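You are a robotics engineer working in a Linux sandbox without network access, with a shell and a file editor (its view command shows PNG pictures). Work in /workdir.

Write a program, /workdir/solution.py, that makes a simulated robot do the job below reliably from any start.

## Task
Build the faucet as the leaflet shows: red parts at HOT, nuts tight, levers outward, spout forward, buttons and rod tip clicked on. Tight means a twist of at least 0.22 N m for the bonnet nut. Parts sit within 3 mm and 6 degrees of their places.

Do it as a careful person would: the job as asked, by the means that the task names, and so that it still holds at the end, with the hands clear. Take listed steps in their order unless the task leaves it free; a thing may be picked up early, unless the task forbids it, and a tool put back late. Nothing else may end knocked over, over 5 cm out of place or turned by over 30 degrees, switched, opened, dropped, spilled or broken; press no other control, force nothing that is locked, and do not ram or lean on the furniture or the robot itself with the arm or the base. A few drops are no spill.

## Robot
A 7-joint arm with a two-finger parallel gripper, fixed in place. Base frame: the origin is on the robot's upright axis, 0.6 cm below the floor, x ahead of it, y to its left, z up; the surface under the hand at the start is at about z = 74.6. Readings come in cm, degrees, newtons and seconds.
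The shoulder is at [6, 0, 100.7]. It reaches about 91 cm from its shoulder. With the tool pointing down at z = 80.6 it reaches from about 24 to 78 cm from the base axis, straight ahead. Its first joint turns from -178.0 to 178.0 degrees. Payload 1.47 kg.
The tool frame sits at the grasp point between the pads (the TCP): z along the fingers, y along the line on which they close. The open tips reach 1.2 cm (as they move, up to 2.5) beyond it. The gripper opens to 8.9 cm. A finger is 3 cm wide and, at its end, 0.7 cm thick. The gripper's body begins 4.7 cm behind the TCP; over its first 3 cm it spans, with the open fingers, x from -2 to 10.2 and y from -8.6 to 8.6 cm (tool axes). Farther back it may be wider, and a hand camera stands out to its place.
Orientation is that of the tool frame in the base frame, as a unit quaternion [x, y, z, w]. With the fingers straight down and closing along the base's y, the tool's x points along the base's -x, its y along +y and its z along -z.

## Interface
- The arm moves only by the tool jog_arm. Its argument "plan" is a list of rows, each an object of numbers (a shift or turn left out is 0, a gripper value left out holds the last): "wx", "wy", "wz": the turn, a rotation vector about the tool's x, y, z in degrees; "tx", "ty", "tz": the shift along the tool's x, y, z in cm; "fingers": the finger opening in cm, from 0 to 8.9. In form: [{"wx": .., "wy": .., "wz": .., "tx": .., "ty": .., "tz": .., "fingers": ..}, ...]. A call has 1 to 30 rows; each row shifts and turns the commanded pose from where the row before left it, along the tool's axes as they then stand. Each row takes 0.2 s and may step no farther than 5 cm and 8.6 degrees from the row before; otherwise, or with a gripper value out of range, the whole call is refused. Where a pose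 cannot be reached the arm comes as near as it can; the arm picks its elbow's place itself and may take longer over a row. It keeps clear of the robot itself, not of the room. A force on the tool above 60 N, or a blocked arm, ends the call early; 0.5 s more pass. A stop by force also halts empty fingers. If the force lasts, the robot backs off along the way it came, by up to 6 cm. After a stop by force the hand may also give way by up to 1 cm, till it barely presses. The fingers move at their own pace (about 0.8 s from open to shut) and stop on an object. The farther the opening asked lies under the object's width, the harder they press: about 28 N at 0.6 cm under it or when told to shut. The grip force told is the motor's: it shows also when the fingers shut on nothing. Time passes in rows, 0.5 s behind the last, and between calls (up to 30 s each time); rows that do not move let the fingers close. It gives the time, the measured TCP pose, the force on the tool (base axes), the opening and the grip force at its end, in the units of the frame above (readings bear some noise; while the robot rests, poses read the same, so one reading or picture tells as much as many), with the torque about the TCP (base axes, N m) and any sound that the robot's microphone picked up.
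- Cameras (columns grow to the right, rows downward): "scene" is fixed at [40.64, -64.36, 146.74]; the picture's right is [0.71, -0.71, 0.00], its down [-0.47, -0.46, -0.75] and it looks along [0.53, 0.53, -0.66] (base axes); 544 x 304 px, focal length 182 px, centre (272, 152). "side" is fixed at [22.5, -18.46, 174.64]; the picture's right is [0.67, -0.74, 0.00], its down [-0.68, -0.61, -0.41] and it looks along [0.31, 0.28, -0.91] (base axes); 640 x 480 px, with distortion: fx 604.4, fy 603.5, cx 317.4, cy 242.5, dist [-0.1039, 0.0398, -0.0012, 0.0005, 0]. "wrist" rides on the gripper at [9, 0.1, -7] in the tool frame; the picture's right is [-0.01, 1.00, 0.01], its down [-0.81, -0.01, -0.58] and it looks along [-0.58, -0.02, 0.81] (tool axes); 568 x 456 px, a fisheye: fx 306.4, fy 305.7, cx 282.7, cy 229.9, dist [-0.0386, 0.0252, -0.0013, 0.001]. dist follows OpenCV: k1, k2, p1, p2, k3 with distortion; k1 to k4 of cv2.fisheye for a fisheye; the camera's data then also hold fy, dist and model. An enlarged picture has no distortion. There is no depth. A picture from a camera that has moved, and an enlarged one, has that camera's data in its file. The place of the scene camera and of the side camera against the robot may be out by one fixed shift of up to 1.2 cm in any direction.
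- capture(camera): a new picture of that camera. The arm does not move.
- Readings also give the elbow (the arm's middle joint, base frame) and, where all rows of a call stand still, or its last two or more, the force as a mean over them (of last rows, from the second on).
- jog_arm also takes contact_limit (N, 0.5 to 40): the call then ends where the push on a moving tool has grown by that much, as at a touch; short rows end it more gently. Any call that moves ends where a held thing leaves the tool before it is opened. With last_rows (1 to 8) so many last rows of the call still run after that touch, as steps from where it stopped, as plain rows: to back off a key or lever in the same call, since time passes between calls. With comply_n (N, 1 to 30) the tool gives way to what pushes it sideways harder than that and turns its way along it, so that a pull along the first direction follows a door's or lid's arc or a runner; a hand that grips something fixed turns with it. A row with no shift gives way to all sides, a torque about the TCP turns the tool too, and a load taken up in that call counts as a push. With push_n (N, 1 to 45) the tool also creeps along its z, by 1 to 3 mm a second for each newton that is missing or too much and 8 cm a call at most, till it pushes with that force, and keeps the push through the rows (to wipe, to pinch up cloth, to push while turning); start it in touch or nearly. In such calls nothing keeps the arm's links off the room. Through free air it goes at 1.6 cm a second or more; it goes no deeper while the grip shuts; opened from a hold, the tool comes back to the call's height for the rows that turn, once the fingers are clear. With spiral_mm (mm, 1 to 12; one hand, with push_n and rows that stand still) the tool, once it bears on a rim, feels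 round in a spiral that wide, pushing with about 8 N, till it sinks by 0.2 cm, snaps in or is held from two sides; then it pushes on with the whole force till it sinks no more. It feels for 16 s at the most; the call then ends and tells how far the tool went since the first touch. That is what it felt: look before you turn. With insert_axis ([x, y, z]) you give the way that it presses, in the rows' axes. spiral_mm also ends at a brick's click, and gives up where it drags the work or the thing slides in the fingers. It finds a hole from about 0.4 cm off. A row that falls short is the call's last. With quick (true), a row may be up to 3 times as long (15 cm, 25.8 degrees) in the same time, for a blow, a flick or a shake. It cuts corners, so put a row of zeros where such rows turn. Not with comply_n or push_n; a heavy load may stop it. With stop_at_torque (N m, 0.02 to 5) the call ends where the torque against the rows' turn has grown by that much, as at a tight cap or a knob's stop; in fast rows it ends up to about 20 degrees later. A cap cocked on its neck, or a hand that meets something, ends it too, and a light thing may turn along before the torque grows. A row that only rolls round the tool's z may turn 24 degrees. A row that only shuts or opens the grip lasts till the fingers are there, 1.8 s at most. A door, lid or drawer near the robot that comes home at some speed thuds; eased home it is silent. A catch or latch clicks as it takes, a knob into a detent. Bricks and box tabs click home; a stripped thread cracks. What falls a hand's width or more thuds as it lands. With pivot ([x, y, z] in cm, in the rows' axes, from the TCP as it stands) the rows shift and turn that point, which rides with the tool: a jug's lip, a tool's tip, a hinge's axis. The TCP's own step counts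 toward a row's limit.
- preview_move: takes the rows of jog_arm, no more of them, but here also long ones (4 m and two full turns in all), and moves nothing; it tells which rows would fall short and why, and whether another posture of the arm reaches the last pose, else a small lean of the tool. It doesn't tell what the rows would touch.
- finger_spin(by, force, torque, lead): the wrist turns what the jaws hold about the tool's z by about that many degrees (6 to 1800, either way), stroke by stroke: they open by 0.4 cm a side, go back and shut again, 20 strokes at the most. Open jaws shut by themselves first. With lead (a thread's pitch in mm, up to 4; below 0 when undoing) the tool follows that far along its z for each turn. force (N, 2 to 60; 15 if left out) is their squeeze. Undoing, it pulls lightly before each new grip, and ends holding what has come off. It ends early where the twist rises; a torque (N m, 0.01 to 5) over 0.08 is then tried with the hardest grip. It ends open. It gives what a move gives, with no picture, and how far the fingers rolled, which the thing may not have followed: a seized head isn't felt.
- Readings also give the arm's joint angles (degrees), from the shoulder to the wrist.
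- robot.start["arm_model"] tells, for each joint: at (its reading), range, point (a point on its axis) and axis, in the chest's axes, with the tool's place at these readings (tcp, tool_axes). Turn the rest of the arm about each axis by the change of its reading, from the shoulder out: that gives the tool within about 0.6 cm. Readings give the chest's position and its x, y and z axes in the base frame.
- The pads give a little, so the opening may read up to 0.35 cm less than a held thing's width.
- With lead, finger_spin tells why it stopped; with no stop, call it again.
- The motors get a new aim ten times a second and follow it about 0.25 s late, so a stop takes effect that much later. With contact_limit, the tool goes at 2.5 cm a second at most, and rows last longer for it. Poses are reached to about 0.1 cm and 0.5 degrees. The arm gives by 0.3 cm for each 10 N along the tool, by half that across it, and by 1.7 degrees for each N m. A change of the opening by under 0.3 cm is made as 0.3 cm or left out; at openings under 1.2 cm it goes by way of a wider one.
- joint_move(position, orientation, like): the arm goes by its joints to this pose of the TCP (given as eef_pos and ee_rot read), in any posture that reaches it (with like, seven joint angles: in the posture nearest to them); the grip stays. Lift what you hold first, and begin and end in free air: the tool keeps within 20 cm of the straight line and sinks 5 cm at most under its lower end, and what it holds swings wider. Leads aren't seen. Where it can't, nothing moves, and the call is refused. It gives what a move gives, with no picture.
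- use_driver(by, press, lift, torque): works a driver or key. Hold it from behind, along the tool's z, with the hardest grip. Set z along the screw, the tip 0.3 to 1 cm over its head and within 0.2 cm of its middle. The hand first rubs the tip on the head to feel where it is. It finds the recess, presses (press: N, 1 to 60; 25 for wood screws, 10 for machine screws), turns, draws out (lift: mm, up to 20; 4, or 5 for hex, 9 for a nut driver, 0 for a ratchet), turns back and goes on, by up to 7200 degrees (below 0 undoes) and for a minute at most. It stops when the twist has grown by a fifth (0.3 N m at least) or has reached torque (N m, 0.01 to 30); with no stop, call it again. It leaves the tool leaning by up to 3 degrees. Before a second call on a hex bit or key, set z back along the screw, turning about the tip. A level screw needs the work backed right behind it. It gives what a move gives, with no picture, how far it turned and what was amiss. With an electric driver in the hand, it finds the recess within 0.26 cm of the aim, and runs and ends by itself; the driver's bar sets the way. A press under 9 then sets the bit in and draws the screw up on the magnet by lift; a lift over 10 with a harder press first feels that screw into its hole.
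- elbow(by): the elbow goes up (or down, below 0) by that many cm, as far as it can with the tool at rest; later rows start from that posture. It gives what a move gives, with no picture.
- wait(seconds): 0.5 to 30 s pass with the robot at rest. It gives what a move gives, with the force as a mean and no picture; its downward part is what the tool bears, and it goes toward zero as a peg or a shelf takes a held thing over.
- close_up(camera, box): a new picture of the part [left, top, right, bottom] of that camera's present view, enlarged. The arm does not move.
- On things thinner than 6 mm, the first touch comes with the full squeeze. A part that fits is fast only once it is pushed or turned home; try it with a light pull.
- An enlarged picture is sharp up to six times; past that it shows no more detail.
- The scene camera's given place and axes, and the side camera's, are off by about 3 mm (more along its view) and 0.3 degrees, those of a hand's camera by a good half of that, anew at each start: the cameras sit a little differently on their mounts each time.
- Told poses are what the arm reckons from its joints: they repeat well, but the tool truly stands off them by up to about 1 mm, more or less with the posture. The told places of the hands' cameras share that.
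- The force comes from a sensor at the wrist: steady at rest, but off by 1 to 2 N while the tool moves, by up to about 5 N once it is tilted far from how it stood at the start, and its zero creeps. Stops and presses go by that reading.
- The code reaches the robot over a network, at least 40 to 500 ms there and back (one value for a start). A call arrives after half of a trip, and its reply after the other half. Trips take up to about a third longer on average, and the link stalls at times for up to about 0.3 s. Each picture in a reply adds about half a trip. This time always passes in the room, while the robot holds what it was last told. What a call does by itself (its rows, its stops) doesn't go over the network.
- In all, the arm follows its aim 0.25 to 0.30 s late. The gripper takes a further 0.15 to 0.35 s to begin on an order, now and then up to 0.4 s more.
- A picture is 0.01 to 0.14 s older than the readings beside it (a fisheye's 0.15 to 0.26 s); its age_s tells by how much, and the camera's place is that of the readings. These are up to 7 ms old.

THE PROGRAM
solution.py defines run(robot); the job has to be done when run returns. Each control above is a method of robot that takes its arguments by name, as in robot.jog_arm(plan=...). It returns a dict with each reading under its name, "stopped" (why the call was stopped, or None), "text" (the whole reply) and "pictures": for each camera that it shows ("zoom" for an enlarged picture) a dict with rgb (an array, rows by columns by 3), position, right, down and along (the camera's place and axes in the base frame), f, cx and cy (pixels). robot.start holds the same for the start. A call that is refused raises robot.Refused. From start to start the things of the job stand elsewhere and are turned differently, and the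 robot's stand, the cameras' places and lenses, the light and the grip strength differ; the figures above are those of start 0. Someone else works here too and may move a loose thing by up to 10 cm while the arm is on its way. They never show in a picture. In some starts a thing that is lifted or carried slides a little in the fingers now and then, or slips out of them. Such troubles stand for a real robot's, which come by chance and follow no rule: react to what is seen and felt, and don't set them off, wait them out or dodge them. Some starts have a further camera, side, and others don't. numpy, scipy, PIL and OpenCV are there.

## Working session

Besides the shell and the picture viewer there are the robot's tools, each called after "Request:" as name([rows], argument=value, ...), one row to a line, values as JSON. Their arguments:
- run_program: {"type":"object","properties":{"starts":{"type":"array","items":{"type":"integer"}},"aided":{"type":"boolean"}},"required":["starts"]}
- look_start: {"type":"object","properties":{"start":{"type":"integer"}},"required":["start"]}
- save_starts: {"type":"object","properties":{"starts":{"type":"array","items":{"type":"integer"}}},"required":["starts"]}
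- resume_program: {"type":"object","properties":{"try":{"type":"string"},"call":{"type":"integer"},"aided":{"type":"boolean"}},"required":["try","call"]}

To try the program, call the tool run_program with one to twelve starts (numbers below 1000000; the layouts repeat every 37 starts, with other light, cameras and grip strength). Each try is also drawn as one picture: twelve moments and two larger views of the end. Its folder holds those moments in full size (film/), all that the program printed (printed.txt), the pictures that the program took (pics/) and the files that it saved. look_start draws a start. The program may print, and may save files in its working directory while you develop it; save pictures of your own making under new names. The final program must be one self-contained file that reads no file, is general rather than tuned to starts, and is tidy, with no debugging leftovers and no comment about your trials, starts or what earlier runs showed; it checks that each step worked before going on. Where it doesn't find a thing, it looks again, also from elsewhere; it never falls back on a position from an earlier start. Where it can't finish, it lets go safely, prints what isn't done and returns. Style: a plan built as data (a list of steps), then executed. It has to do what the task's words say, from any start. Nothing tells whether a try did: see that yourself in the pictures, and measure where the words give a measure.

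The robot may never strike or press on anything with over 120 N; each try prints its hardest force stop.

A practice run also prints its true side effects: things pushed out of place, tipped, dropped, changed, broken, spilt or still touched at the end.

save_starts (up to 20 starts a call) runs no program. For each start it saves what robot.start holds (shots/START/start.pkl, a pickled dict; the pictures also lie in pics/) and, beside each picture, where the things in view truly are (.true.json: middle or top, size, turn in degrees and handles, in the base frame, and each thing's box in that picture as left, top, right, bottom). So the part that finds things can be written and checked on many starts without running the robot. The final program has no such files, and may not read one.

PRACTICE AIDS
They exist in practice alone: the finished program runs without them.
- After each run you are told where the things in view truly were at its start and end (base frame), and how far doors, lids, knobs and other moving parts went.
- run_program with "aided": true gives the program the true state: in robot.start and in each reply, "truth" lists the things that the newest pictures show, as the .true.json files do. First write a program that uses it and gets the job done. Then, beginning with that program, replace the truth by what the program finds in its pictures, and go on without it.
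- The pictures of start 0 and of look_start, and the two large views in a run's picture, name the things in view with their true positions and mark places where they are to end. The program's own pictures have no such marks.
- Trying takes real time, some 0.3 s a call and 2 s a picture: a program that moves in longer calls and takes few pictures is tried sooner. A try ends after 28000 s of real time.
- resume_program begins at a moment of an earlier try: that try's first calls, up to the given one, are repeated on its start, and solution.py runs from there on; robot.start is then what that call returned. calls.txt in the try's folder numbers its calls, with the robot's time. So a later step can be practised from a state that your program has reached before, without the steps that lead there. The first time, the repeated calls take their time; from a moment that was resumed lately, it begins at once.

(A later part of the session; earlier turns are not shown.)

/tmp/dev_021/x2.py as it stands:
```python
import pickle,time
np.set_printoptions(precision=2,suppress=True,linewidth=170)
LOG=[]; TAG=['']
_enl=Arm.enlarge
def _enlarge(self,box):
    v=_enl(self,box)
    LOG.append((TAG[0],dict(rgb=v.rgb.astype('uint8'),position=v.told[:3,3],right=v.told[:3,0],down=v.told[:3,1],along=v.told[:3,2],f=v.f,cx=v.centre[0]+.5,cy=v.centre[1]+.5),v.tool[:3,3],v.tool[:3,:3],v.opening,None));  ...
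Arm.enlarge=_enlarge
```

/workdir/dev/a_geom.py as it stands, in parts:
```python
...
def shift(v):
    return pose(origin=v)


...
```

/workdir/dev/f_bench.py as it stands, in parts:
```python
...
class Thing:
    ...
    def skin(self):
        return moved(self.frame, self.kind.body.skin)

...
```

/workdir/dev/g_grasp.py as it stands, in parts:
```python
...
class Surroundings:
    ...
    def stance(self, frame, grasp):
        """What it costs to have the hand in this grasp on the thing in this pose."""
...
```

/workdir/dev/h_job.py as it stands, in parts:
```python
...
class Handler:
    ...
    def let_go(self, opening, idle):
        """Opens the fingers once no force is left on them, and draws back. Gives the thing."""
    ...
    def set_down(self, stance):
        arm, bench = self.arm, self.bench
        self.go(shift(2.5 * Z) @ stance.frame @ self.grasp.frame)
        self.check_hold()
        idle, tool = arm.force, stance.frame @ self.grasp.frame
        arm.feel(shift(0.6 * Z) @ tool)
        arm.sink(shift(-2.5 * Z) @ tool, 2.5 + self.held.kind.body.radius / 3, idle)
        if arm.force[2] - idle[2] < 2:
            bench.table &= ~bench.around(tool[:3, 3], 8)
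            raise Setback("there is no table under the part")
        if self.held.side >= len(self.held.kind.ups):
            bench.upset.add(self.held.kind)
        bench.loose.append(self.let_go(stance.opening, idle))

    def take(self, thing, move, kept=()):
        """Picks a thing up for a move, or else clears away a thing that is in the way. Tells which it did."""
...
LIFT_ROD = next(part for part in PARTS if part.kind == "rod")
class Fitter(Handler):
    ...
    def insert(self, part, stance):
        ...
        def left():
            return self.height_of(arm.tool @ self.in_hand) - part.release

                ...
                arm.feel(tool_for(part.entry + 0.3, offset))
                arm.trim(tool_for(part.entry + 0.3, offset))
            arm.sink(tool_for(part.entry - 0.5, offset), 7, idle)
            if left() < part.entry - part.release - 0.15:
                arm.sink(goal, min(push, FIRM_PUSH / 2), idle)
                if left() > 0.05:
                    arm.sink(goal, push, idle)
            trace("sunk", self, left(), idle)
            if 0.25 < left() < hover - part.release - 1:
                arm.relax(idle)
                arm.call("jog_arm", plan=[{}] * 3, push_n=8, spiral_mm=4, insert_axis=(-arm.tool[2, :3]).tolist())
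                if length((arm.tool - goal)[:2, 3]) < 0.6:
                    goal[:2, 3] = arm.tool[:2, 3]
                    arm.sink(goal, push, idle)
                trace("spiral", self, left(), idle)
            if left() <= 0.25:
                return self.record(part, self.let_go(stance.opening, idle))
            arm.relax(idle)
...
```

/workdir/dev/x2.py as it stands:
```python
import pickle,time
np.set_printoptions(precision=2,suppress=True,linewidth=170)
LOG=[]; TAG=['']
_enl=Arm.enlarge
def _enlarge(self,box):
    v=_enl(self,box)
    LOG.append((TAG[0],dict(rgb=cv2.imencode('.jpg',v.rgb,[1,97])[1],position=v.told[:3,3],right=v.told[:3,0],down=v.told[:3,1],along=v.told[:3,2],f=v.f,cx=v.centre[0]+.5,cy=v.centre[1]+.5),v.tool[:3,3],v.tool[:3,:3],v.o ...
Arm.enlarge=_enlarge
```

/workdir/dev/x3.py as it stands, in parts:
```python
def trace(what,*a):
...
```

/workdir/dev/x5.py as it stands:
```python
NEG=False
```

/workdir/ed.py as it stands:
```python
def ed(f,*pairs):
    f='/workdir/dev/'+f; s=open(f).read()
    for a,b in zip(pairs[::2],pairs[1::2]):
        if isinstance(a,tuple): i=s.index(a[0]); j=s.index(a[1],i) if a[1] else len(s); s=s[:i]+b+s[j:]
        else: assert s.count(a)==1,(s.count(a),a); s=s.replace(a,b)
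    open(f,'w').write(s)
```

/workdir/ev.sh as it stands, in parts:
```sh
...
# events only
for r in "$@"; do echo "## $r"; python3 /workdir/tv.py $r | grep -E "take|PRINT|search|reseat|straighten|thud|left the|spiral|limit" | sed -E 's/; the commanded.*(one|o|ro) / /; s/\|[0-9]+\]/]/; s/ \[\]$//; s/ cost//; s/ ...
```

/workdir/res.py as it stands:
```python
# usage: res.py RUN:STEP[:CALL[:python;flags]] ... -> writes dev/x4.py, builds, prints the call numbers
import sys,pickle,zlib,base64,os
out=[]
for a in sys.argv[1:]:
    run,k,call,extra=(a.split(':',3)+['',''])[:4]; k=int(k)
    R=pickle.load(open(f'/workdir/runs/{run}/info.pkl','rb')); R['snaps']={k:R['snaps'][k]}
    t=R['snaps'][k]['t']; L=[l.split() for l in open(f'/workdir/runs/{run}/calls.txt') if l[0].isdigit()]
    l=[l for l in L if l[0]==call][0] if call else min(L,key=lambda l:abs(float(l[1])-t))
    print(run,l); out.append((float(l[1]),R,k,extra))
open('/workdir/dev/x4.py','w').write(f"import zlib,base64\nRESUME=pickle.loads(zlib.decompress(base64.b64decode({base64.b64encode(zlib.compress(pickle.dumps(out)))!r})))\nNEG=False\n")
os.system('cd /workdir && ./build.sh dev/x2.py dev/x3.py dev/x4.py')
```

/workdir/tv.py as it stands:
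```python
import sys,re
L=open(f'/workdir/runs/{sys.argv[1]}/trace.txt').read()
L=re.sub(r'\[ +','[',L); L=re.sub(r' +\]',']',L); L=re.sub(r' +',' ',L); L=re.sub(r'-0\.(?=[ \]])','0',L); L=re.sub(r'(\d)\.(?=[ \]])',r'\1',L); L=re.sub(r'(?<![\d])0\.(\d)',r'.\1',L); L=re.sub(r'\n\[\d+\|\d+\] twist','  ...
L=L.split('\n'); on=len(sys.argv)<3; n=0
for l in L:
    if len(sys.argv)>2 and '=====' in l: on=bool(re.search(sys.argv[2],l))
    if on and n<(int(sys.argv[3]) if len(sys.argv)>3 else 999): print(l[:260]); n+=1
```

View /tmp/m.png

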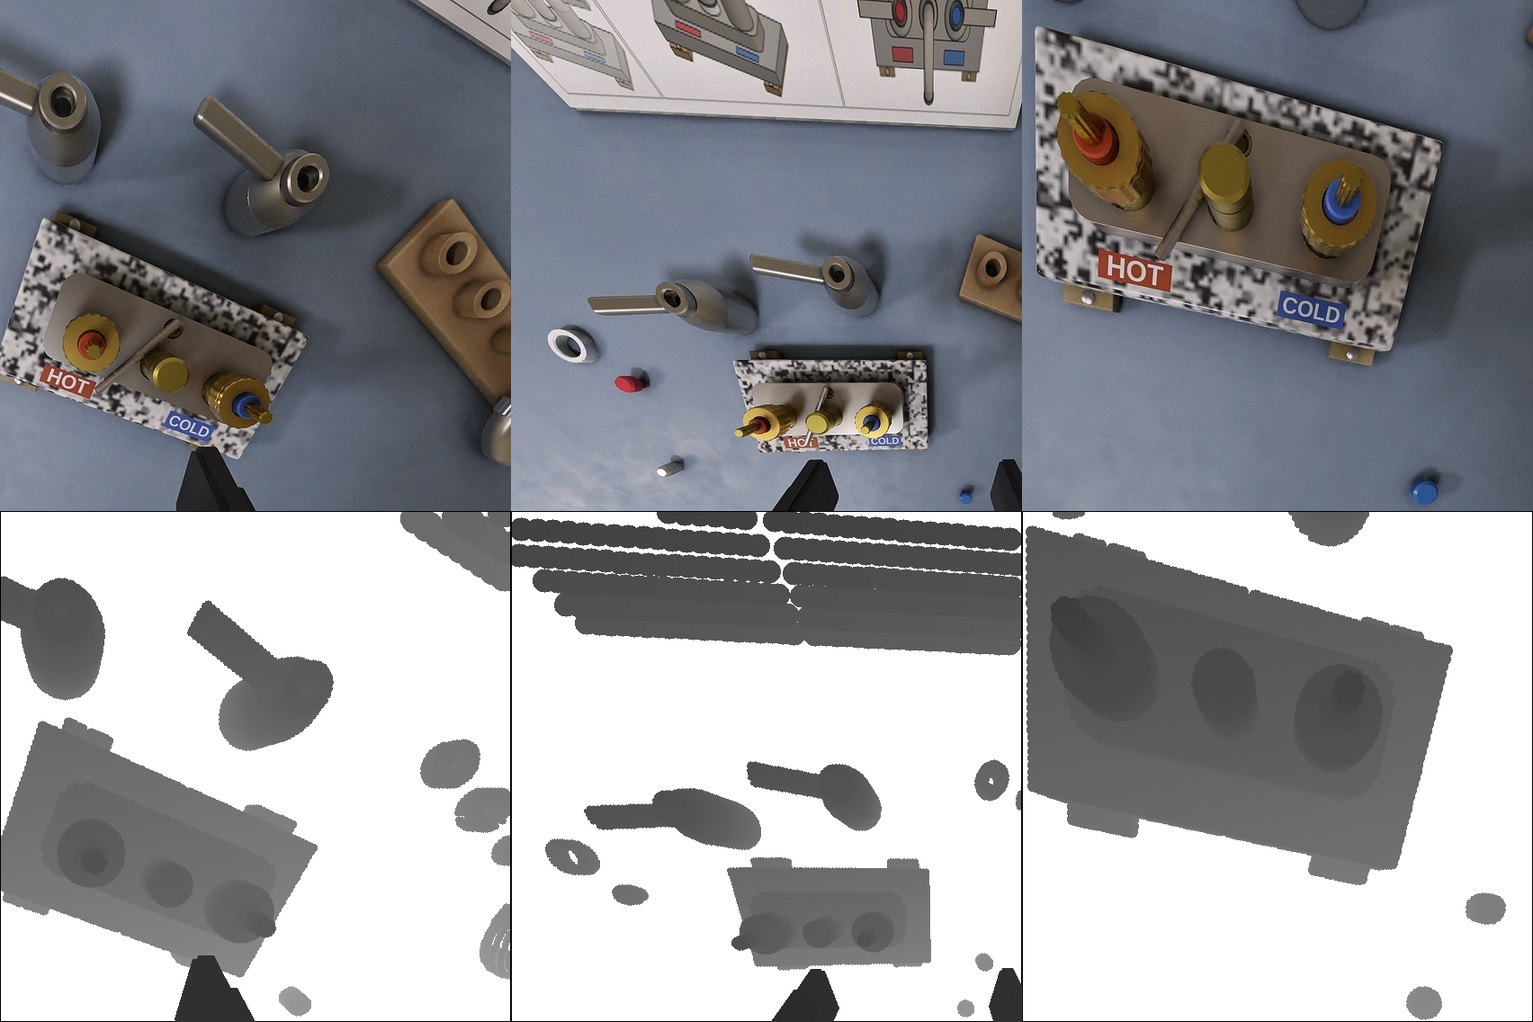

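```bash
cd /workdir && for r in runs/02[2-9]_* runs/03*; do grep -B1 -A2 "spiral" $r/trace.txt 2>/dev/null | cut -c1-130 | sed "s|^|$(basename $r) |"; done | head -60
```

```text
022_start6 [33|182] sunk left 0.60 at[0.02 0.04 0.6 ] F[-1. -1. 15.]
022_start6 [33|187] spiral left 0.44 at[-0.06 -0.01  0.44] F[-5.  1. 15.]
022_start6 [34|199] hold kept[0.03 0.05 0.01][ 0.1 -0.4 -1.1] 0.17 slid[ 0.01 -0.01  0.41][0.2 0.2 0.4] 0.83
022_start6 [35|201] host posts d[-0.03  0.01  0.  ] 0.50
026_start40 [39|230]   ! jog_arm stopped in row 3: it sank and bears again, or is held from two sides; the commanded pose is now the measured 
026_start40 [39|230] spiral left -0.14 at[-0.11  5.04  3.46] F[-1. -1.  8.]
026_start40 [40|238] bore [7.56 5.25 4.08] [100.36  67.97  16.78]
026_start40 [40|239] ===== 3 COLD seat 351.9 405 48
026_start40 --
026_start40 [145|1081]   ! jog_arm stopped in row 3: it sank and bears again, or is held from two sides; the commanded pose is now the measure
026_start40 [145|1083] spiral left -0.20 at[-0.04  5.1   7.45] F[-3. -0. 12.]
026_start40 [147|1097] inspect d[ 0.02  0.08 -0.03][-0.1 -0.  -0. ] 0.87 col1.00
026_start40 [147|1098] ===== 15 COLD button 1680.8 1670 85
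026_start41 [115|891]   ! jog_arm stopped in row 3: it sank and bears again, or is held from two sides; the commanded pose is now the measured
026_start41 [115|893] spiral left 0.03 at[0.05 0.25 2.73] F[-3. -2. 14.]
026_start41 [117|908] inspect d[-0.1  -0.05 -0.04][-0.1 -0.8 -1.4] 0.54 col1.00
026_start41 [117|909] ===== 12 HOT handle 1245.9 1265 70
026_start44 [132|1006] sunk left 0.41 at[ 0.09 -0.07  3.11] F[-3. -1. 16.]
026_start44 [132|1011] spiral left 0.32 at[0.14 0.05 3.02] F[-1. -0. 12.]
026_start44 [133|1023] hold kept[ 0.15 -0.    0.04][-0.  -0.4 -0.1] 0.39 slid[ 0.18 -0.01  0.06][ 0.2  1.1 -0.1] 0.45
026_start44 [134|1025] host posts d[ 0.04 -0.01  0.  ] 0.59
027_start46 [46|295]   ! jog_arm stopped in row 3: it sank and bears again, or is held from t  [ 0.8  0.  -0.8] w 1.49 before [ 0.7  0.2 -0.7]
027_start46 [46|295] spiral left -0.12 at[-0.13 -5.08  3.48] F[-1. -1.  7.]
027_start46 [47|303] bore [9.6  9.15 5.66] [100.26  76.07  14.7 ]
027_start46 [47|304] ===== 4 HOT cartridge 358.4 467 57
027_start74 [39|243] sunk left 0.39 at[0.01 5.11 3.99] F[-4. -2.  9.]
027_start74 [39|246] spiral left -0.09 at[-0.11  5.09  3.51] F[0. 0. 8.]
027_start74 [40|261] bore [5.87 4.93 4.28] [85.82 69.92 23.1 ]
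027_start74 [40|262] ===== 3 COLD seat 309.4 409 54
027_start79 [31|182] sunk left 0.55 at[ 0.09 -0.02  0.55] F[ 0. -2. 11.]
027_start79 [31|187] spiral left 0.34 at[-0.01 -0.08  0.34] F[-4.  1. 13.]
027_start79 [32|199] hold kept[-0.01  0.05  0.01][ 0.  -1.7  0.2] 0.20 slid[0.04 0.01 0.35][-0.1 -0.3  1.3] 0.70
027_start79 [33|201] host posts d[0.03 0.01 0.  ] 0.43
027_start79 --
027_start79 [33|214]   ! jog_arm stopped in row 3: it sank and bears again, or is held from t  [-1.7  0.8  0.4] w 5.8 before [-0.2  0.3  0.5] 
027_start79 [33|217] spiral left -0.06 at[ 0.1  -0.06 -0.06] F[-5. -6. 19.]
027_start79 [35|231] inspect d[ 0.02 -0.05 -0.05][0.  0.1 0. ] 0.69 col1.00
027_start79 [35|232] ===== 2 HOT seat 300.0 439 48
```

```bash
cd /workdir && python3 - <<'E'
from ed import ed
ed('h_job.py',
"""        bench.loose.append(self.let_go(stance.opening, idle))
""",
"""        thing = self.let_go(stance.opening, idle)
        thing.frame = shift((bench.level - thing.skin[:, 2].min()) * Z) @ thing.frame
        bench.loose.append(thing)
""",
"""            if 0.25 < left() < hover - part.release - 1:
""",
"""            if 0.25 < left() < hover - part.release - 1 and part is not LIFT_ROD:
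""")
E
./py res.py '027_start74:8::LAST=10;FLIP=True'
```

```text
027_start74 ['636', '848.9', 's', 'jog_arm']
```

Request:
resume_program(try="027_start74", call=636)

```text
start 74: the program ran to its end; ended at 1362 s after 483 calls; force stops 0; side effects: none; picture: runs/038_start74/film.png
truly, at the start (base frame, cm): cover plate middle [38.1, 8.5, 75.5], turned -82.0 degrees; valve seat middle [29.9, 18.7, 75.3], turned -37.0 degrees; hot cartridge middle [49.2, -2.5, 77.0], turned -77.0 degrees; faucet handle middle [60.7, 11.8, 77.8], turned 87.0 degrees; valve seat middle [42.2, 38.8, 75.3], turned -45.0 degrees; cold cartridge middle [30.4, -1.2, 77.0], turned 158.0 degrees; faucet handle middle [57.3, 25.5, 77.8], turned 98.0 degrees; spout ring middle [53.3, 40.6, 75.1], turned -180.0 degrees; spout middle [58.0, -23.6, 76.4], turned 56.0 degrees; lift rod middle [60.3, -14.0, 79.4], turned -73.0 degrees; bonnet nut middle [55.0, -11.7, 75.4], turned 31.0 degrees; hot index button middle [49.5, 35.7, 75.4], turned -88.0 degrees; bonnet nut middle [46.2, -15.9, 75.4], turned 176.0 degrees; cold index button middle [34.2, -5.5, 75.4], turned -28.0 degrees; lift rod tip middle [41.9, -7.5, 75.5], turned -19.0 degrees; parts block middle [61.6, -12.6, 76.5], turned -105.0 degrees
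truly, at the end (base frame, cm): cover plate middle [48.2, 11.6, 78.5], turned -87.0 degrees; hot cartridge middle [47.2, 16.6, 82.6], turned -59.0 degrees; faucet handle middle [60.7, 11.8, 77.8], turned 87.0 degrees; cold cartridge middle [47.8, 6.4, 82.6], turned 161.0 degrees; faucet handle middle [57.3, 25.5, 77.8], turned 98.0 degrees; spout ring middle [53.3, 40.6, 75.1], turned -180.0 degrees; spout middle [58.0, -23.6, 76.4], turned 56.0 degrees; lift rod middle [50.1, 11.6, 81.2], turned 135.0 degrees; bonnet nut middle [47.3, 16.6, 81.8], turned -13.0 degrees; hot index button middle [49.5, 35.7, 75.4], turned -88.0 degrees; bonnet nut middle [47.8, 6.4, 81.8], turned -133.0 degrees; cold index button middle [34.2, -5.5, 75.4], turned -28.0 degrees; lift rod tip middle [50.1, 11.6, 84.7], turned 57.0 degrees; parts block middle [61.6, -12.6, 76.5], turned -104.0 degrees
rod tip: it does not catch on this end of the rod
done
```

```bash
cd /workdir && python3 tv.py 038_start74 | cut -c1-170 | tail -n +33 | head -30; ./build.sh dev/x2.py dev/x3.py dev/x5.py
```

```text
[29|274] sighted rod d[.08 .1 0] .52 
[30|278] sighted rod d[-.15 -.04 0] .57 
[31|301] hold kept[.02 0 0][.1 0 0] .59 slid[.02 0 0][0 0 0] .59
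[33|319] inspect d[-.38 -.36 .71][0 0 0] .11 col1.00
[33|319] inspect d[-.3 -.45 .67][3.3 -2.5 .1] .13 col1.00
[35|327] inspect d[0 0 0][3.2 2.1 -2.9] .08 col1.00
[35|327] inspect d[0 0 0][3.2 2.1 -2.9] .08 col1.00
[37|335] take rod sc.37 s1 @[-7.5 -44.4 -2.7] cost 5.7+.1+3.0 lean90 to[3 0 0] []
[38|341] sighted rod d[-.04 .03 0] .44 
[38|343] ! jog_arm stopped in row 1: the force on the tool changed by as much a [.6 -.2 -.9] w 2.2 before [.6 -.4 -1.3] [0 -.03 .01] at [-9 -47 0]
[39|345] sighted rod d[.09 -.05 0] .87 
[40|371] hold kept[-.04 .02 .02][0 .1 0] .61 slid[-.04 .02 .02][0 .2 0] .62
[41|373] host posts d[-.01 .01 0] .69
[41|384] sunk left -.03 at[2.61 .07 -.03] F[0 -1 11]
[43|399] inspect d[0 0 0][.5 -.2 -2.9] .63 col1.00
[45|408] take rod tip sc.55 s0 @[-7.9 24.1 -2.1] cost .0+.0+.5 lean0 to[3 0 6] []
[46|414] sighted rod tip d[-.01 -.03 0] .91 
[47|417] sighted rod tip d[0 0 0] .89 
[48|430] hold kept[-.05 -.02 .03][.2 0 0] .70 slid[-.05 -.02 .03][.2 .1 0] .69
[49|432] host rod d[0 0 0] .87
[49|440] sunk left -.10 at[2.7 0 6.25] F[-1 0 8]
[51|454] inspect d[.04 -.01 .06][.1 -.1 0] .81 col1.00
[51|454] click
[51|465] ! jog_arm snap [.2 -.8 15.9] w .0 before [0 -.8 12.6] [.32 .1 .95] at [3 0 10]
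[51|466] pressed tip z8.05 F[-1 -1 21] clicks1 bend[.5 .18 1.49]
[53|479] inspect d[0 -.03 -.11][.1 -.2 0] .75 col1.00
[53|482] PRINT done
```

Request:
run_program(starts=[77,79,80,81,82,83,84])

```text
start 77: the program ran to its end; ended at 1584 s after 1305 calls; force stops 0; side effects: none; picture: runs/039_start77/film.png
truly, at the start (base frame, cm): cover plate middle [31.5, 0.1, 74.6], turned -88.0 degrees; valve seat middle [35.0, -21.0, 74.4], turned 82.0 degrees; hot cartridge middle [40.9, -25.1, 76.1], turned 81.0 degrees; faucet handle middle [54.5, 20.6, 76.8], turned 115.0 degrees; valve seat middle [32.7, -13.9, 74.4], turned -13.0 degrees; cold cartridge middle [44.0, -11.5, 76.1], turned -100.0 degrees; faucet handle middle [60.5, 0.5, 76.8], turned -116.0 degrees; spout ring middle [55.9, 32.4, 74.1], turned 15.0 degrees; spout middle [49.5, -27.8, 75.3], turned 74.0 degrees; lift rod middle [55.0, -15.5, 78.5], turned -129.0 degrees; bonnet nut middle [33.3, -25.6, 74.5], turned -8.0 degrees; hot index button middle [31.0, 22.1, 74.5], turned -103.0 degrees; bonnet nut middle [38.0, 15.8, 74.5], turned -107.0 degrees; cold index button middle [27.8, -22.2, 74.5], turned -167.0 degrees; lift rod tip middle [44.7, 24.0, 74.6], turned 93.0 degrees; parts block middle [56.3, -15.3, 75.6], turned -101.0 degrees
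truly, at the end (base frame, cm): cover plate middle [45.4, 0.2, 77.6], turned -90.0 degrees; valve seat middle [44.7, -4.9, 78.6], turned 158.0 degrees; hot cartridge middle [44.7, 5.3, 81.7], turned 126.0 degrees; faucet handle middle [44.8, -7.5, 81.7], turned -89.0 degrees; valve seat middle [44.7, 5.3, 78.6], turned 24.0 degrees; cold cartridge middle [44.7, -4.9, 81.7], turned -10.0 degrees; faucet handle middle [44.7, 7.8, 81.7], turned 89.0 degrees; spout ring middle [44.7, 0.2, 78.9], turned -16.0 degrees; spout middle [40.7, 0.1, 85.5], turned -88.0 degrees; lift rod middle [47.3, 0.2, 80.3], turned -128.0 degrees; bonnet nut middle [44.7, -4.9, 80.9], turned 5.0 degrees; hot index button middle [44.7, 5.3, 85.0], turned -116.0 degrees; bonnet nut middle [44.7, 5.3, 80.9], turned 176.0 degrees; cold index button middle [44.7, -5.0, 85.0], turned -167.0 degrees; lift rod tip middle [47.3, 0.1, 83.8], turned 92.0 degrees; parts block middle [56.3, -15.3, 75.6], turned -101.0 degrees
COLD handle: the handle is no longer where it was
done

start 79: the program ran to its end; ended at 1729 s after 1377 calls; force stops 0; side effects: none; picture: runs/039_start79/film.png
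truly, at the start (base frame, cm): cover plate middle [18.2, 36.7, 75.6], turned -77.0 degrees; valve seat middle [44.3, 26.3, 75.4], turned 65.0 degrees; hot cartridge middle [42.1, 52.7, 77.0], turned 129.0 degrees; faucet handle middle [6.9, 62.6, 77.8], turned -127.0 degrees; valve seat middle [36.7, 54.7, 75.4], turned -144.0 degrees; cold cartridge middle [44.5, 8.8, 77.0], turned -161.0 degrees; faucet handle middle [24.0, 65.9, 77.8], turned 115.0 degrees; spout ring middle [27.4, 31.3, 75.1], turned -89.0 degrees; spout middle [89.4, 28.4, 76.0], turned -87.0 degrees; lift rod middle [59.2, 25.2, 79.5], turned -4.0 degrees; bonnet nut middle [25.9, 51.8, 75.5], turned -97.0 degrees; hot index button middle [45.2, 16.0, 75.5], turned -20.0 degrees; bonnet nut middle [11.8, 51.1, 75.5], turned 17.0 degrees; cold index button middle [11.9, 75.6, 75.5], turned -128.0 degrees; lift rod tip middle [45.7, 32.8, 75.6], turned 61.0 degrees; parts block middle [60.7, 27.4, 76.5], turned -77.0 degrees
truly, at the end (base frame, cm): cover plate middle [36.7, 42.7, 78.6], turned -39.0 degrees; valve seat middle [40.2, 39.0, 79.6], turned 89.0 degrees; hot cartridge middle [32.3, 45.4, 82.7], turned 135.0 degrees; faucet handle middle [42.2, 37.4, 82.7], turned -40.0 degrees; valve seat middle [32.3, 45.4, 79.6], turned -103.0 degrees; cold cartridge middle [40.2, 39.0, 82.7], turned -125.0 degrees; faucet handle middle [30.4, 47.0, 82.6], turned 141.0 degrees; spout ring middle [36.3, 42.2, 79.9], turned -99.0 degrees; spout middle [33.6, 39.1, 86.4], turned -40.0 degrees; lift rod middle [37.9, 44.2, 81.3], turned 17.0 degrees; bonnet nut middle [32.3, 45.4, 81.9], turned -139.0 degrees; hot index button middle [32.3, 45.5, 86.0], turned 61.0 degrees; bonnet nut middle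 [40.2, 39.0, 81.9], turned 19.0 degrees; cold index button middle [40.2, 39.0, 86.0], turned 152.0 degrees; lift rod tip middle [37.9, 44.2, 84.8], turned 82.0 degrees; parts block middle [60.7, 27.4, 76.5], turned -77.0 degrees
done

start 80: the program ran to its end; ended at 1633 s after 1385 calls; force stops 0; side effects: none; picture: runs/039_start80/film.png
truly, at the start (base frame, cm): cover plate middle [41.3, 21.3, 74.3], turned 105.0 degrees; valve seat middle [24.1, 44.8, 74.1], turned -30.0 degrees; hot cartridge middle [65.3, 35.0, 75.8], turned -87.0 degrees; faucet handle middle [36.4, 64.0, 76.6], turned 50.0 degrees; valve seat middle [54.2, 10.4, 74.1], turned -88.0 degrees; cold cartridge middle [55.5, 51.8, 75.8], turned -41.0 degrees; faucet handle middle [17.4, 53.9, 76.6], turned 166.0 degrees; spout ring middle [55.6, 46.8, 73.9], turned -50.0 degrees; spout middle [75.6, 15.3, 74.8], turned -63.0 degrees; lift rod middle [79.1, 21.9, 78.2], turned 34.0 degrees; bonnet nut middle [51.1, 50.0, 74.3], turned -19.0 degrees; hot index button middle [56.8, 4.3, 74.2], turned -150.0 degrees; bonnet nut middle [60.5, 9.0, 74.3], turned -133.0 degrees; cold index button middle [38.1, 52.5, 74.2], turned -38.0 degrees; lift rod tip middle [61.7, 48.1, 74.4], turned -143.0 degrees
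truly, at the end (base frame, cm): cover plate middle [48.2, 34.1, 77.3], turned -50.0 degrees; valve seat middle [44.3, 37.6, 78.3], turned -62.0 degrees; hot cartridge middle [44.3, 37.6, 81.5], turned -78.0 degrees; faucet handle middle [42.7, 39.6, 81.5], turned 130.0 degrees; valve seat middle [50.8, 29.8, 78.3], turned -62.0 degrees; cold cartridge middle [50.9, 29.8, 81.5], turned -46.0 degrees; faucet handle middle [52.6, 27.8, 81.5], turned -50.0 degrees; spout ring middle [47.6, 33.8, 78.7], turned -55.0 degrees; spout middle [44.4, 31.2, 85.2], turned -51.0 degrees; lift rod middle [49.6, 35.4, 80.1], turned 58.0 degrees; bonnet nut middle [44.3, 37.6, 80.6], turned 35.0 degrees; hot index button middle [44.3, 37.7, 84.8], turned -65.0 degrees; bonnet nut middle [50.9, 29.8, 80.6], turned -135.0 degrees; cold index button middle [50.9, 29.8, 84.8], turned -87.0 degrees; lift rod tip middle [49.6, 35.4, 83.6], turned -164.0 degrees; parts block middle [79.0, 25.6, 75.3], turned -57.0 degrees
done

start 81: the program ran to its end; ended at 1775 s after 1377 calls; force stops 0; side effects: none; picture: runs/039_start81/film.png
truly, at the start (base frame, cm): cover plate middle [32.8, 31.5, 75.0], turned -98.0 degrees; valve seat middle [20.7, 46.5, 74.8], turned -21.0 degrees; hot cartridge middle [64.9, 29.6, 77.7], turned 54.0 degrees; faucet handle middle [25.5, 59.6, 77.3], turned -130.0 degrees; valve seat middle [46.5, 22.6, 74.8], turned -59.0 degrees; cold cartridge middle [58.5, 16.4, 76.5], turned -56.0 degrees; faucet handle middle [41.3, 50.1, 77.3], turned -133.0 degrees; spout ring middle [59.6, 52.1, 74.6], turned -25.0 degrees; spout middle [82.1, 24.6, 75.5], turned 101.0 degrees; lift rod middle [65.0, 27.3, 78.9], turned -21.0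 degrees; bonnet nut middle [49.5, 15.7, 74.9], turned -48.0 degrees; hot index button middle [28.2, 49.5, 74.9], turned -107.0 degrees; bonnet nut middle [18.7, 51.4, 74.9], turned -99.0 degrees; cold index button middle [10.5, 51.8, 74.9], turned 46.0 degrees; lift rod tip middle [49.8, 28.5, 75.0], turned -166.0 degrees; parts block middle [66.5, 29.8, 76.0], turned -56.0 degrees
truly, at the end (base frame, cm): cover plate middle [41.3, 42.4, 78.0], turned -45.0 degrees; valve seat middle [37.3, 45.5, 79.0], turned -43.0 degrees; hot cartridge middle [37.2, 45.6, 82.2], turned 24.0 degrees; faucet handle middle [35.4, 47.3, 82.1], turned 135.0 degrees; valve seat middle [44.5, 38.4, 79.0], turned -58.0 degrees; cold cartridge middle [44.5, 38.4, 82.2], turned -26.0 degrees; faucet handle middle [46.4, 36.6, 82.2], turned -43.0 degrees; spout ring middle [40.9, 42.0, 79.4], turned -27.0 degrees; spout middle [38.0, 39.1, 85.9], turned -46.0 degrees; lift rod middle [42.7, 43.8, 80.7], turned -7.0 degrees; bonnet nut middle [44.5, 38.4, 81.3], turned 11.0 degrees; hot index button middle [37.2, 45.6, 85.5], turned 163.0 degrees; bonnet nut middle [37.3, 45.5, 81.3], turned -81.0 degrees; cold index button middle [44.6, 38.4, 85.5], turned -44.0 degrees; lift rod tip middle [42.7, 43.8, 84.3], turned -166.0 degrees; parts block middle [66.5, 29.8, 76.0], turned -56.0 degrees
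COLD seat: the seat is no longer where it was
done

start 82: the program ran to its end; ended at 1957 s after 1449 calls; force stops 0; side effects: none; picture: runs/039_start82/film.png
truly, at the start (base frame, cm): cover plate middle [38.0, 28.2, 74.9], turned -92.0 degrees; valve seat middle [59.7, 15.4, 74.7], turned -16.0 degrees; hot cartridge middle [74.5, 10.7, 76.4], turned -73.0 degrees; faucet handle middle [27.9, 67.0, 77.2], turned 117.0 degrees; valve seat middle [26.1, 39.6, 74.7], turned 63.0 degrees; cold cartridge middle [47.2, 59.1, 76.4], turned -104.0 degrees; faucet handle middle [14.8, 55.9, 77.2], turned 0.0 degrees; spout ring middle [76.8, 14.8, 74.5], turned 150.0 degrees; spout middle [73.5, 17.9, 75.5], turned -15.0 degrees; lift rod middle [63.2, 24.3, 78.8], turned 119.0 degrees; bonnet nut middle [22.4, 47.7, 74.8], turned -47.0 degrees; hot index button middle [53.7, 15.3, 74.8], turned 21.0 degrees; bonnet nut middle [25.2, 57.2, 74.8], turned -77.0 degrees; cold index button middle [50.5, 22.1, 74.8], turned 130.0 degrees; lift rod tip middle [51.7, 42.8, 74.9], turned -133.0 degrees
truly, at the end (base frame, cm): cover plate middle [46.0, 39.8, 77.9], turned -48.0 degrees; valve seat middle [49.0, 35.6, 78.9], turned 3.0 degrees; hot cartridge middle [42.2, 43.2, 82.1], turned 72.0 degrees; faucet handle middle [40.5, 45.1, 82.1], turned 132.0 degrees; valve seat middle [42.2, 43.2, 78.9], turned 87.0 degrees; cold cartridge middle [49.0, 35.5, 82.1], turned -123.0 degrees; faucet handle middle [50.7, 33.6, 82.1], turned -49.0 degrees; spout ring middle [45.6, 39.4, 79.3], turned 177.0 degrees; spout middle [42.6, 36.7, 85.8], turned -49.0 degrees; lift rod middle [47.5, 41.1, 80.6], turned 130.0 degrees; bonnet nut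 middle [42.2, 43.2, 81.2], turned -51.0 degrees; hot index button middle [42.2, 43.2, 85.4], turned 82.0 degrees; bonnet nut middle [49.0, 35.5, 81.2], turned -125.0 degrees; cold index button middle [49.0, 35.5, 85.4], turned 112.0 degrees; lift rod tip middle [47.5, 41.0, 84.2], turned 149.0 degrees; parts block middle [61.8, 24.9, 75.9], turned -45.0 degrees
HOT seat: the seat is no longer where it was
done

start 83: the program ran to its end; ended at 1651 s after 1416 calls; force stops 0; side effects: none; picture: runs/039_start83/film.png
truly, at the start (base frame, cm): cover plate middle [32.6, 33.6, 74.8], turned 144.0 degrees; valve seat middle [43.3, 31.5, 74.6], turned -66.0 degrees; hot cartridge middle [38.1, 21.9, 76.3], turned -123.0 degrees; faucet handle middle [24.5, 77.6, 77.0], turned -171.0 degrees; valve seat middle [56.2, 30.1, 74.6], turned -154.0 degrees; cold cartridge middle [39.8, 57.7, 76.3], turned 161.0 degrees; faucet handle middle [11.9, 69.5, 77.0], turned -125.0 degrees; spout ring middle [43.9, 25.3, 74.3], turned -162.0 degrees; spout middle [67.8, 18.9, 75.2], turned -119.0 degrees; lift rod middle [70.7, 26.9, 78.7], turned 50.0 degrees; bonnet nut middle [29.0, 51.0, 74.7], turned -33.0 degrees; hot index button middle [50.7, 30.0, 74.7], turned -119.0 degrees; bonnet nut middle [13.3, 59.3, 74.7], turned -120.0 degrees; cold index button middle [26.3, 44.6, 74.7], turned -165.0 degrees; lift rod tip middle [22.9, 47.6, 74.8], turned -126.0 degrees
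truly, at the end (base frame, cm): cover plate middle [42.3, 45.3, 77.8], turned -46.0 degrees; valve seat middle [38.2, 48.6, 78.8], turned -88.0 degrees; hot cartridge middle [38.3, 48.6, 81.9], turned -95.0 degrees; faucet handle middle [36.5, 50.4, 81.9], turned 133.0 degrees; valve seat middle [45.3, 41.2, 78.8], turned -142.0 degrees; cold cartridge middle [45.3, 41.2, 81.9], turned 144.0 degrees; faucet handle middle [47.1, 39.4, 81.9], turned -45.0 degrees; spout ring middle [41.8, 44.8, 79.1], turned -118.0 degrees; spout middle [38.8, 42.1, 85.7], turned -47.0 degrees; lift rod middle [43.6, 46.7, 80.5], turned -57.0 degrees; bonnet nut middle [38.2, 48.6, 81.1], turned -94.0 degrees; hot index button middle [38.2, 48.6, 85.2], turned -105.0 degrees; bonnet nut middle [45.3, 41.2, 81.1], turned -123.0 degrees; cold index button middle [45.3, 41.2, 85.2], turned 134.0 degrees; lift rod tip middle [43.6, 46.7, 84.0], turned -173.0 degrees; parts block middle [71.1, 30.3, 75.8], turned -51.0 degrees
done

start 84: the program ran to its end; ended at 1788 s after 1470 calls; force stops 0; side effects: none; picture: runs/039_start84/film.png
truly, at the start (base frame, cm): cover plate middle [48.3, -7.4, 74.6], turned 80.0 degrees; valve seat middle [56.9, 18.5, 74.4], turned 16.0 degrees; hot cartridge middle [74.6, -10.1, 76.0], turned 54.0 degrees; faucet handle middle [67.4, -1.0, 76.8], turned 171.0 degrees; valve seat middle [61.7, 17.8, 74.4], turned -159.0 degrees; cold cartridge middle [76.7, -30.9, 76.0], turned 4.0 degrees; faucet handle middle [74.2, 14.7, 76.8], turned 44.0 degrees; spout ring middle [44.8, -35.4, 74.1], turned 128.0 degrees; spout middle [57.7, -58.9, 75.0], turned -130.0 degrees; lift rod middle [63.6, -41.6, 78.5], turned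 -124.0 degrees; bonnet nut middle [53.0, -30.1, 74.5], turned 168.0 degrees; hot index button middle [53.4, 12.2, 74.5], turned -137.0 degrees; bonnet nut middle [45.0, -29.5, 74.5], turned 110.0 degrees; cold index button middle [42.7, -18.0, 74.5], turned -93.0 degrees; lift rod tip middle [53.4, 19.8, 74.6], turned 69.0 degrees
truly, at the end (base frame, cm): cover plate middle [60.3, -6.8, 77.6], turned -95.0 degrees; valve seat middle [59.2, -11.8, 78.6], turned -25.0 degrees; hot cartridge middle [60.1, -1.6, 81.7], turned 65.0 degrees; faucet handle middle [59.2, -14.4, 81.7], turned -92.0 degrees; valve seat middle [60.0, -1.6, 78.6], turned -171.0 degrees; cold cartridge middle [59.3, -11.8, 81.7], turned 28.0 degrees; faucet handle middle [60.2, 0.9, 81.7], turned 86.0 degrees; spout ring middle [59.6, -6.6, 78.9], turned 169.0 degrees; spout middle [55.6, -6.4, 85.4], turned -94.0 degrees; lift rod middle [62.2, -6.9, 80.3], turned -100.0 degrees; bonnet nut middle [60.0, -1.6, 80.9], turned 161.0 degrees; hot index button middle [60.1, -1.6, 85.0], turned -111.0 degrees; bonnet nut middle [59.2, -11.8, 80.9], turned 163.0 degrees; cold index button middle [59.3, -11.8, 85.0], turned -98.0 degrees; lift rod tip middle [62.2, -6.9, 83.8], turned 4.0 degrees; parts block middle [63.9, -37.4, 75.5], turned -109.0 degrees
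done
```

```bash
cd /workdir; cat > ev2.sh <<'E'
#!/bin/bash
# unusual events only
for r in "$@"; do echo "## $r snaps: $(grep -E '! .*snap' /workdir/runs/$r/trace.txt | sed -E 's/.*snap +\[[^]]* ([-0-9.]+) *\] w.*/\1/' | tr '\n' ' ') twists: $(grep -E -B1 -v twist /workdir/runs/$r/trace.txt | grep twist | awk '{print $3}' | tr '\n' ' ')"; python3 /workdir/tv.py $r | grep -E "PRINT|search|reseat|straighten|thud|left the|^.{4,12} spiral|limit|blocked|take.* \['|crack" | grep -v "PRINT done" | sed -E 's/; the commanded.*(one|o|ro) / /; s/\|[0-9]+\]/]/; s/ \[\]$//; s/ cost//; s/PRINT/P/' | cut -c1-120 | awk '{k=$0; sub(/^\[[0-9]+\] /,"",k); if(k!=p) print; p=k}'; done
E
chmod +x ev2.sh; ./ev2.sh $(ls runs | grep ^039)
```

```text
## 039_start77 snaps: 37.9 10.4 14.5  twists: 0.33 0.35 
[115] spiral left -.07 at[-.15 .06 2.63] F[-3 1 18]
[128] P COLD handle: the handle is no longer where it was
[145] spiral left -.17 at[-.02 5.02 7.48] F[-2 2 9]
[157] straighten
## 039_start79 snaps: 14.6 9.6 9.8  twists: 0.31 0.34 
## 039_start80 snaps: 29.4 26.7 22.9  twists: 0.26 0.34 
## 039_start81 snaps: 12.2 9.6 9.6  twists: 0.34 0.35 
[48] P COLD seat: the seat is no longer where it was
[141] straighten
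## 039_start82 snaps: 19.3 12.7 17.9  twists: 0.38 0.29 
[36] P HOT seat: the seat is no longer where it was
[109] take ring sc.29 s0 @[7.2 -39.1 -2.5] 3.2+2.9+3.7 lean15 to[0 0 3] ['spout']
[157] spiral left -.12 at[0 4.99 7.53] F[-1 -1 8]
## 039_start83 snaps: 39.1 28.6 38.8  twists: 0.27 0.34 
## 039_start84 snaps: 18. 41.5 38.4  twists: 0.29 0.37 
```

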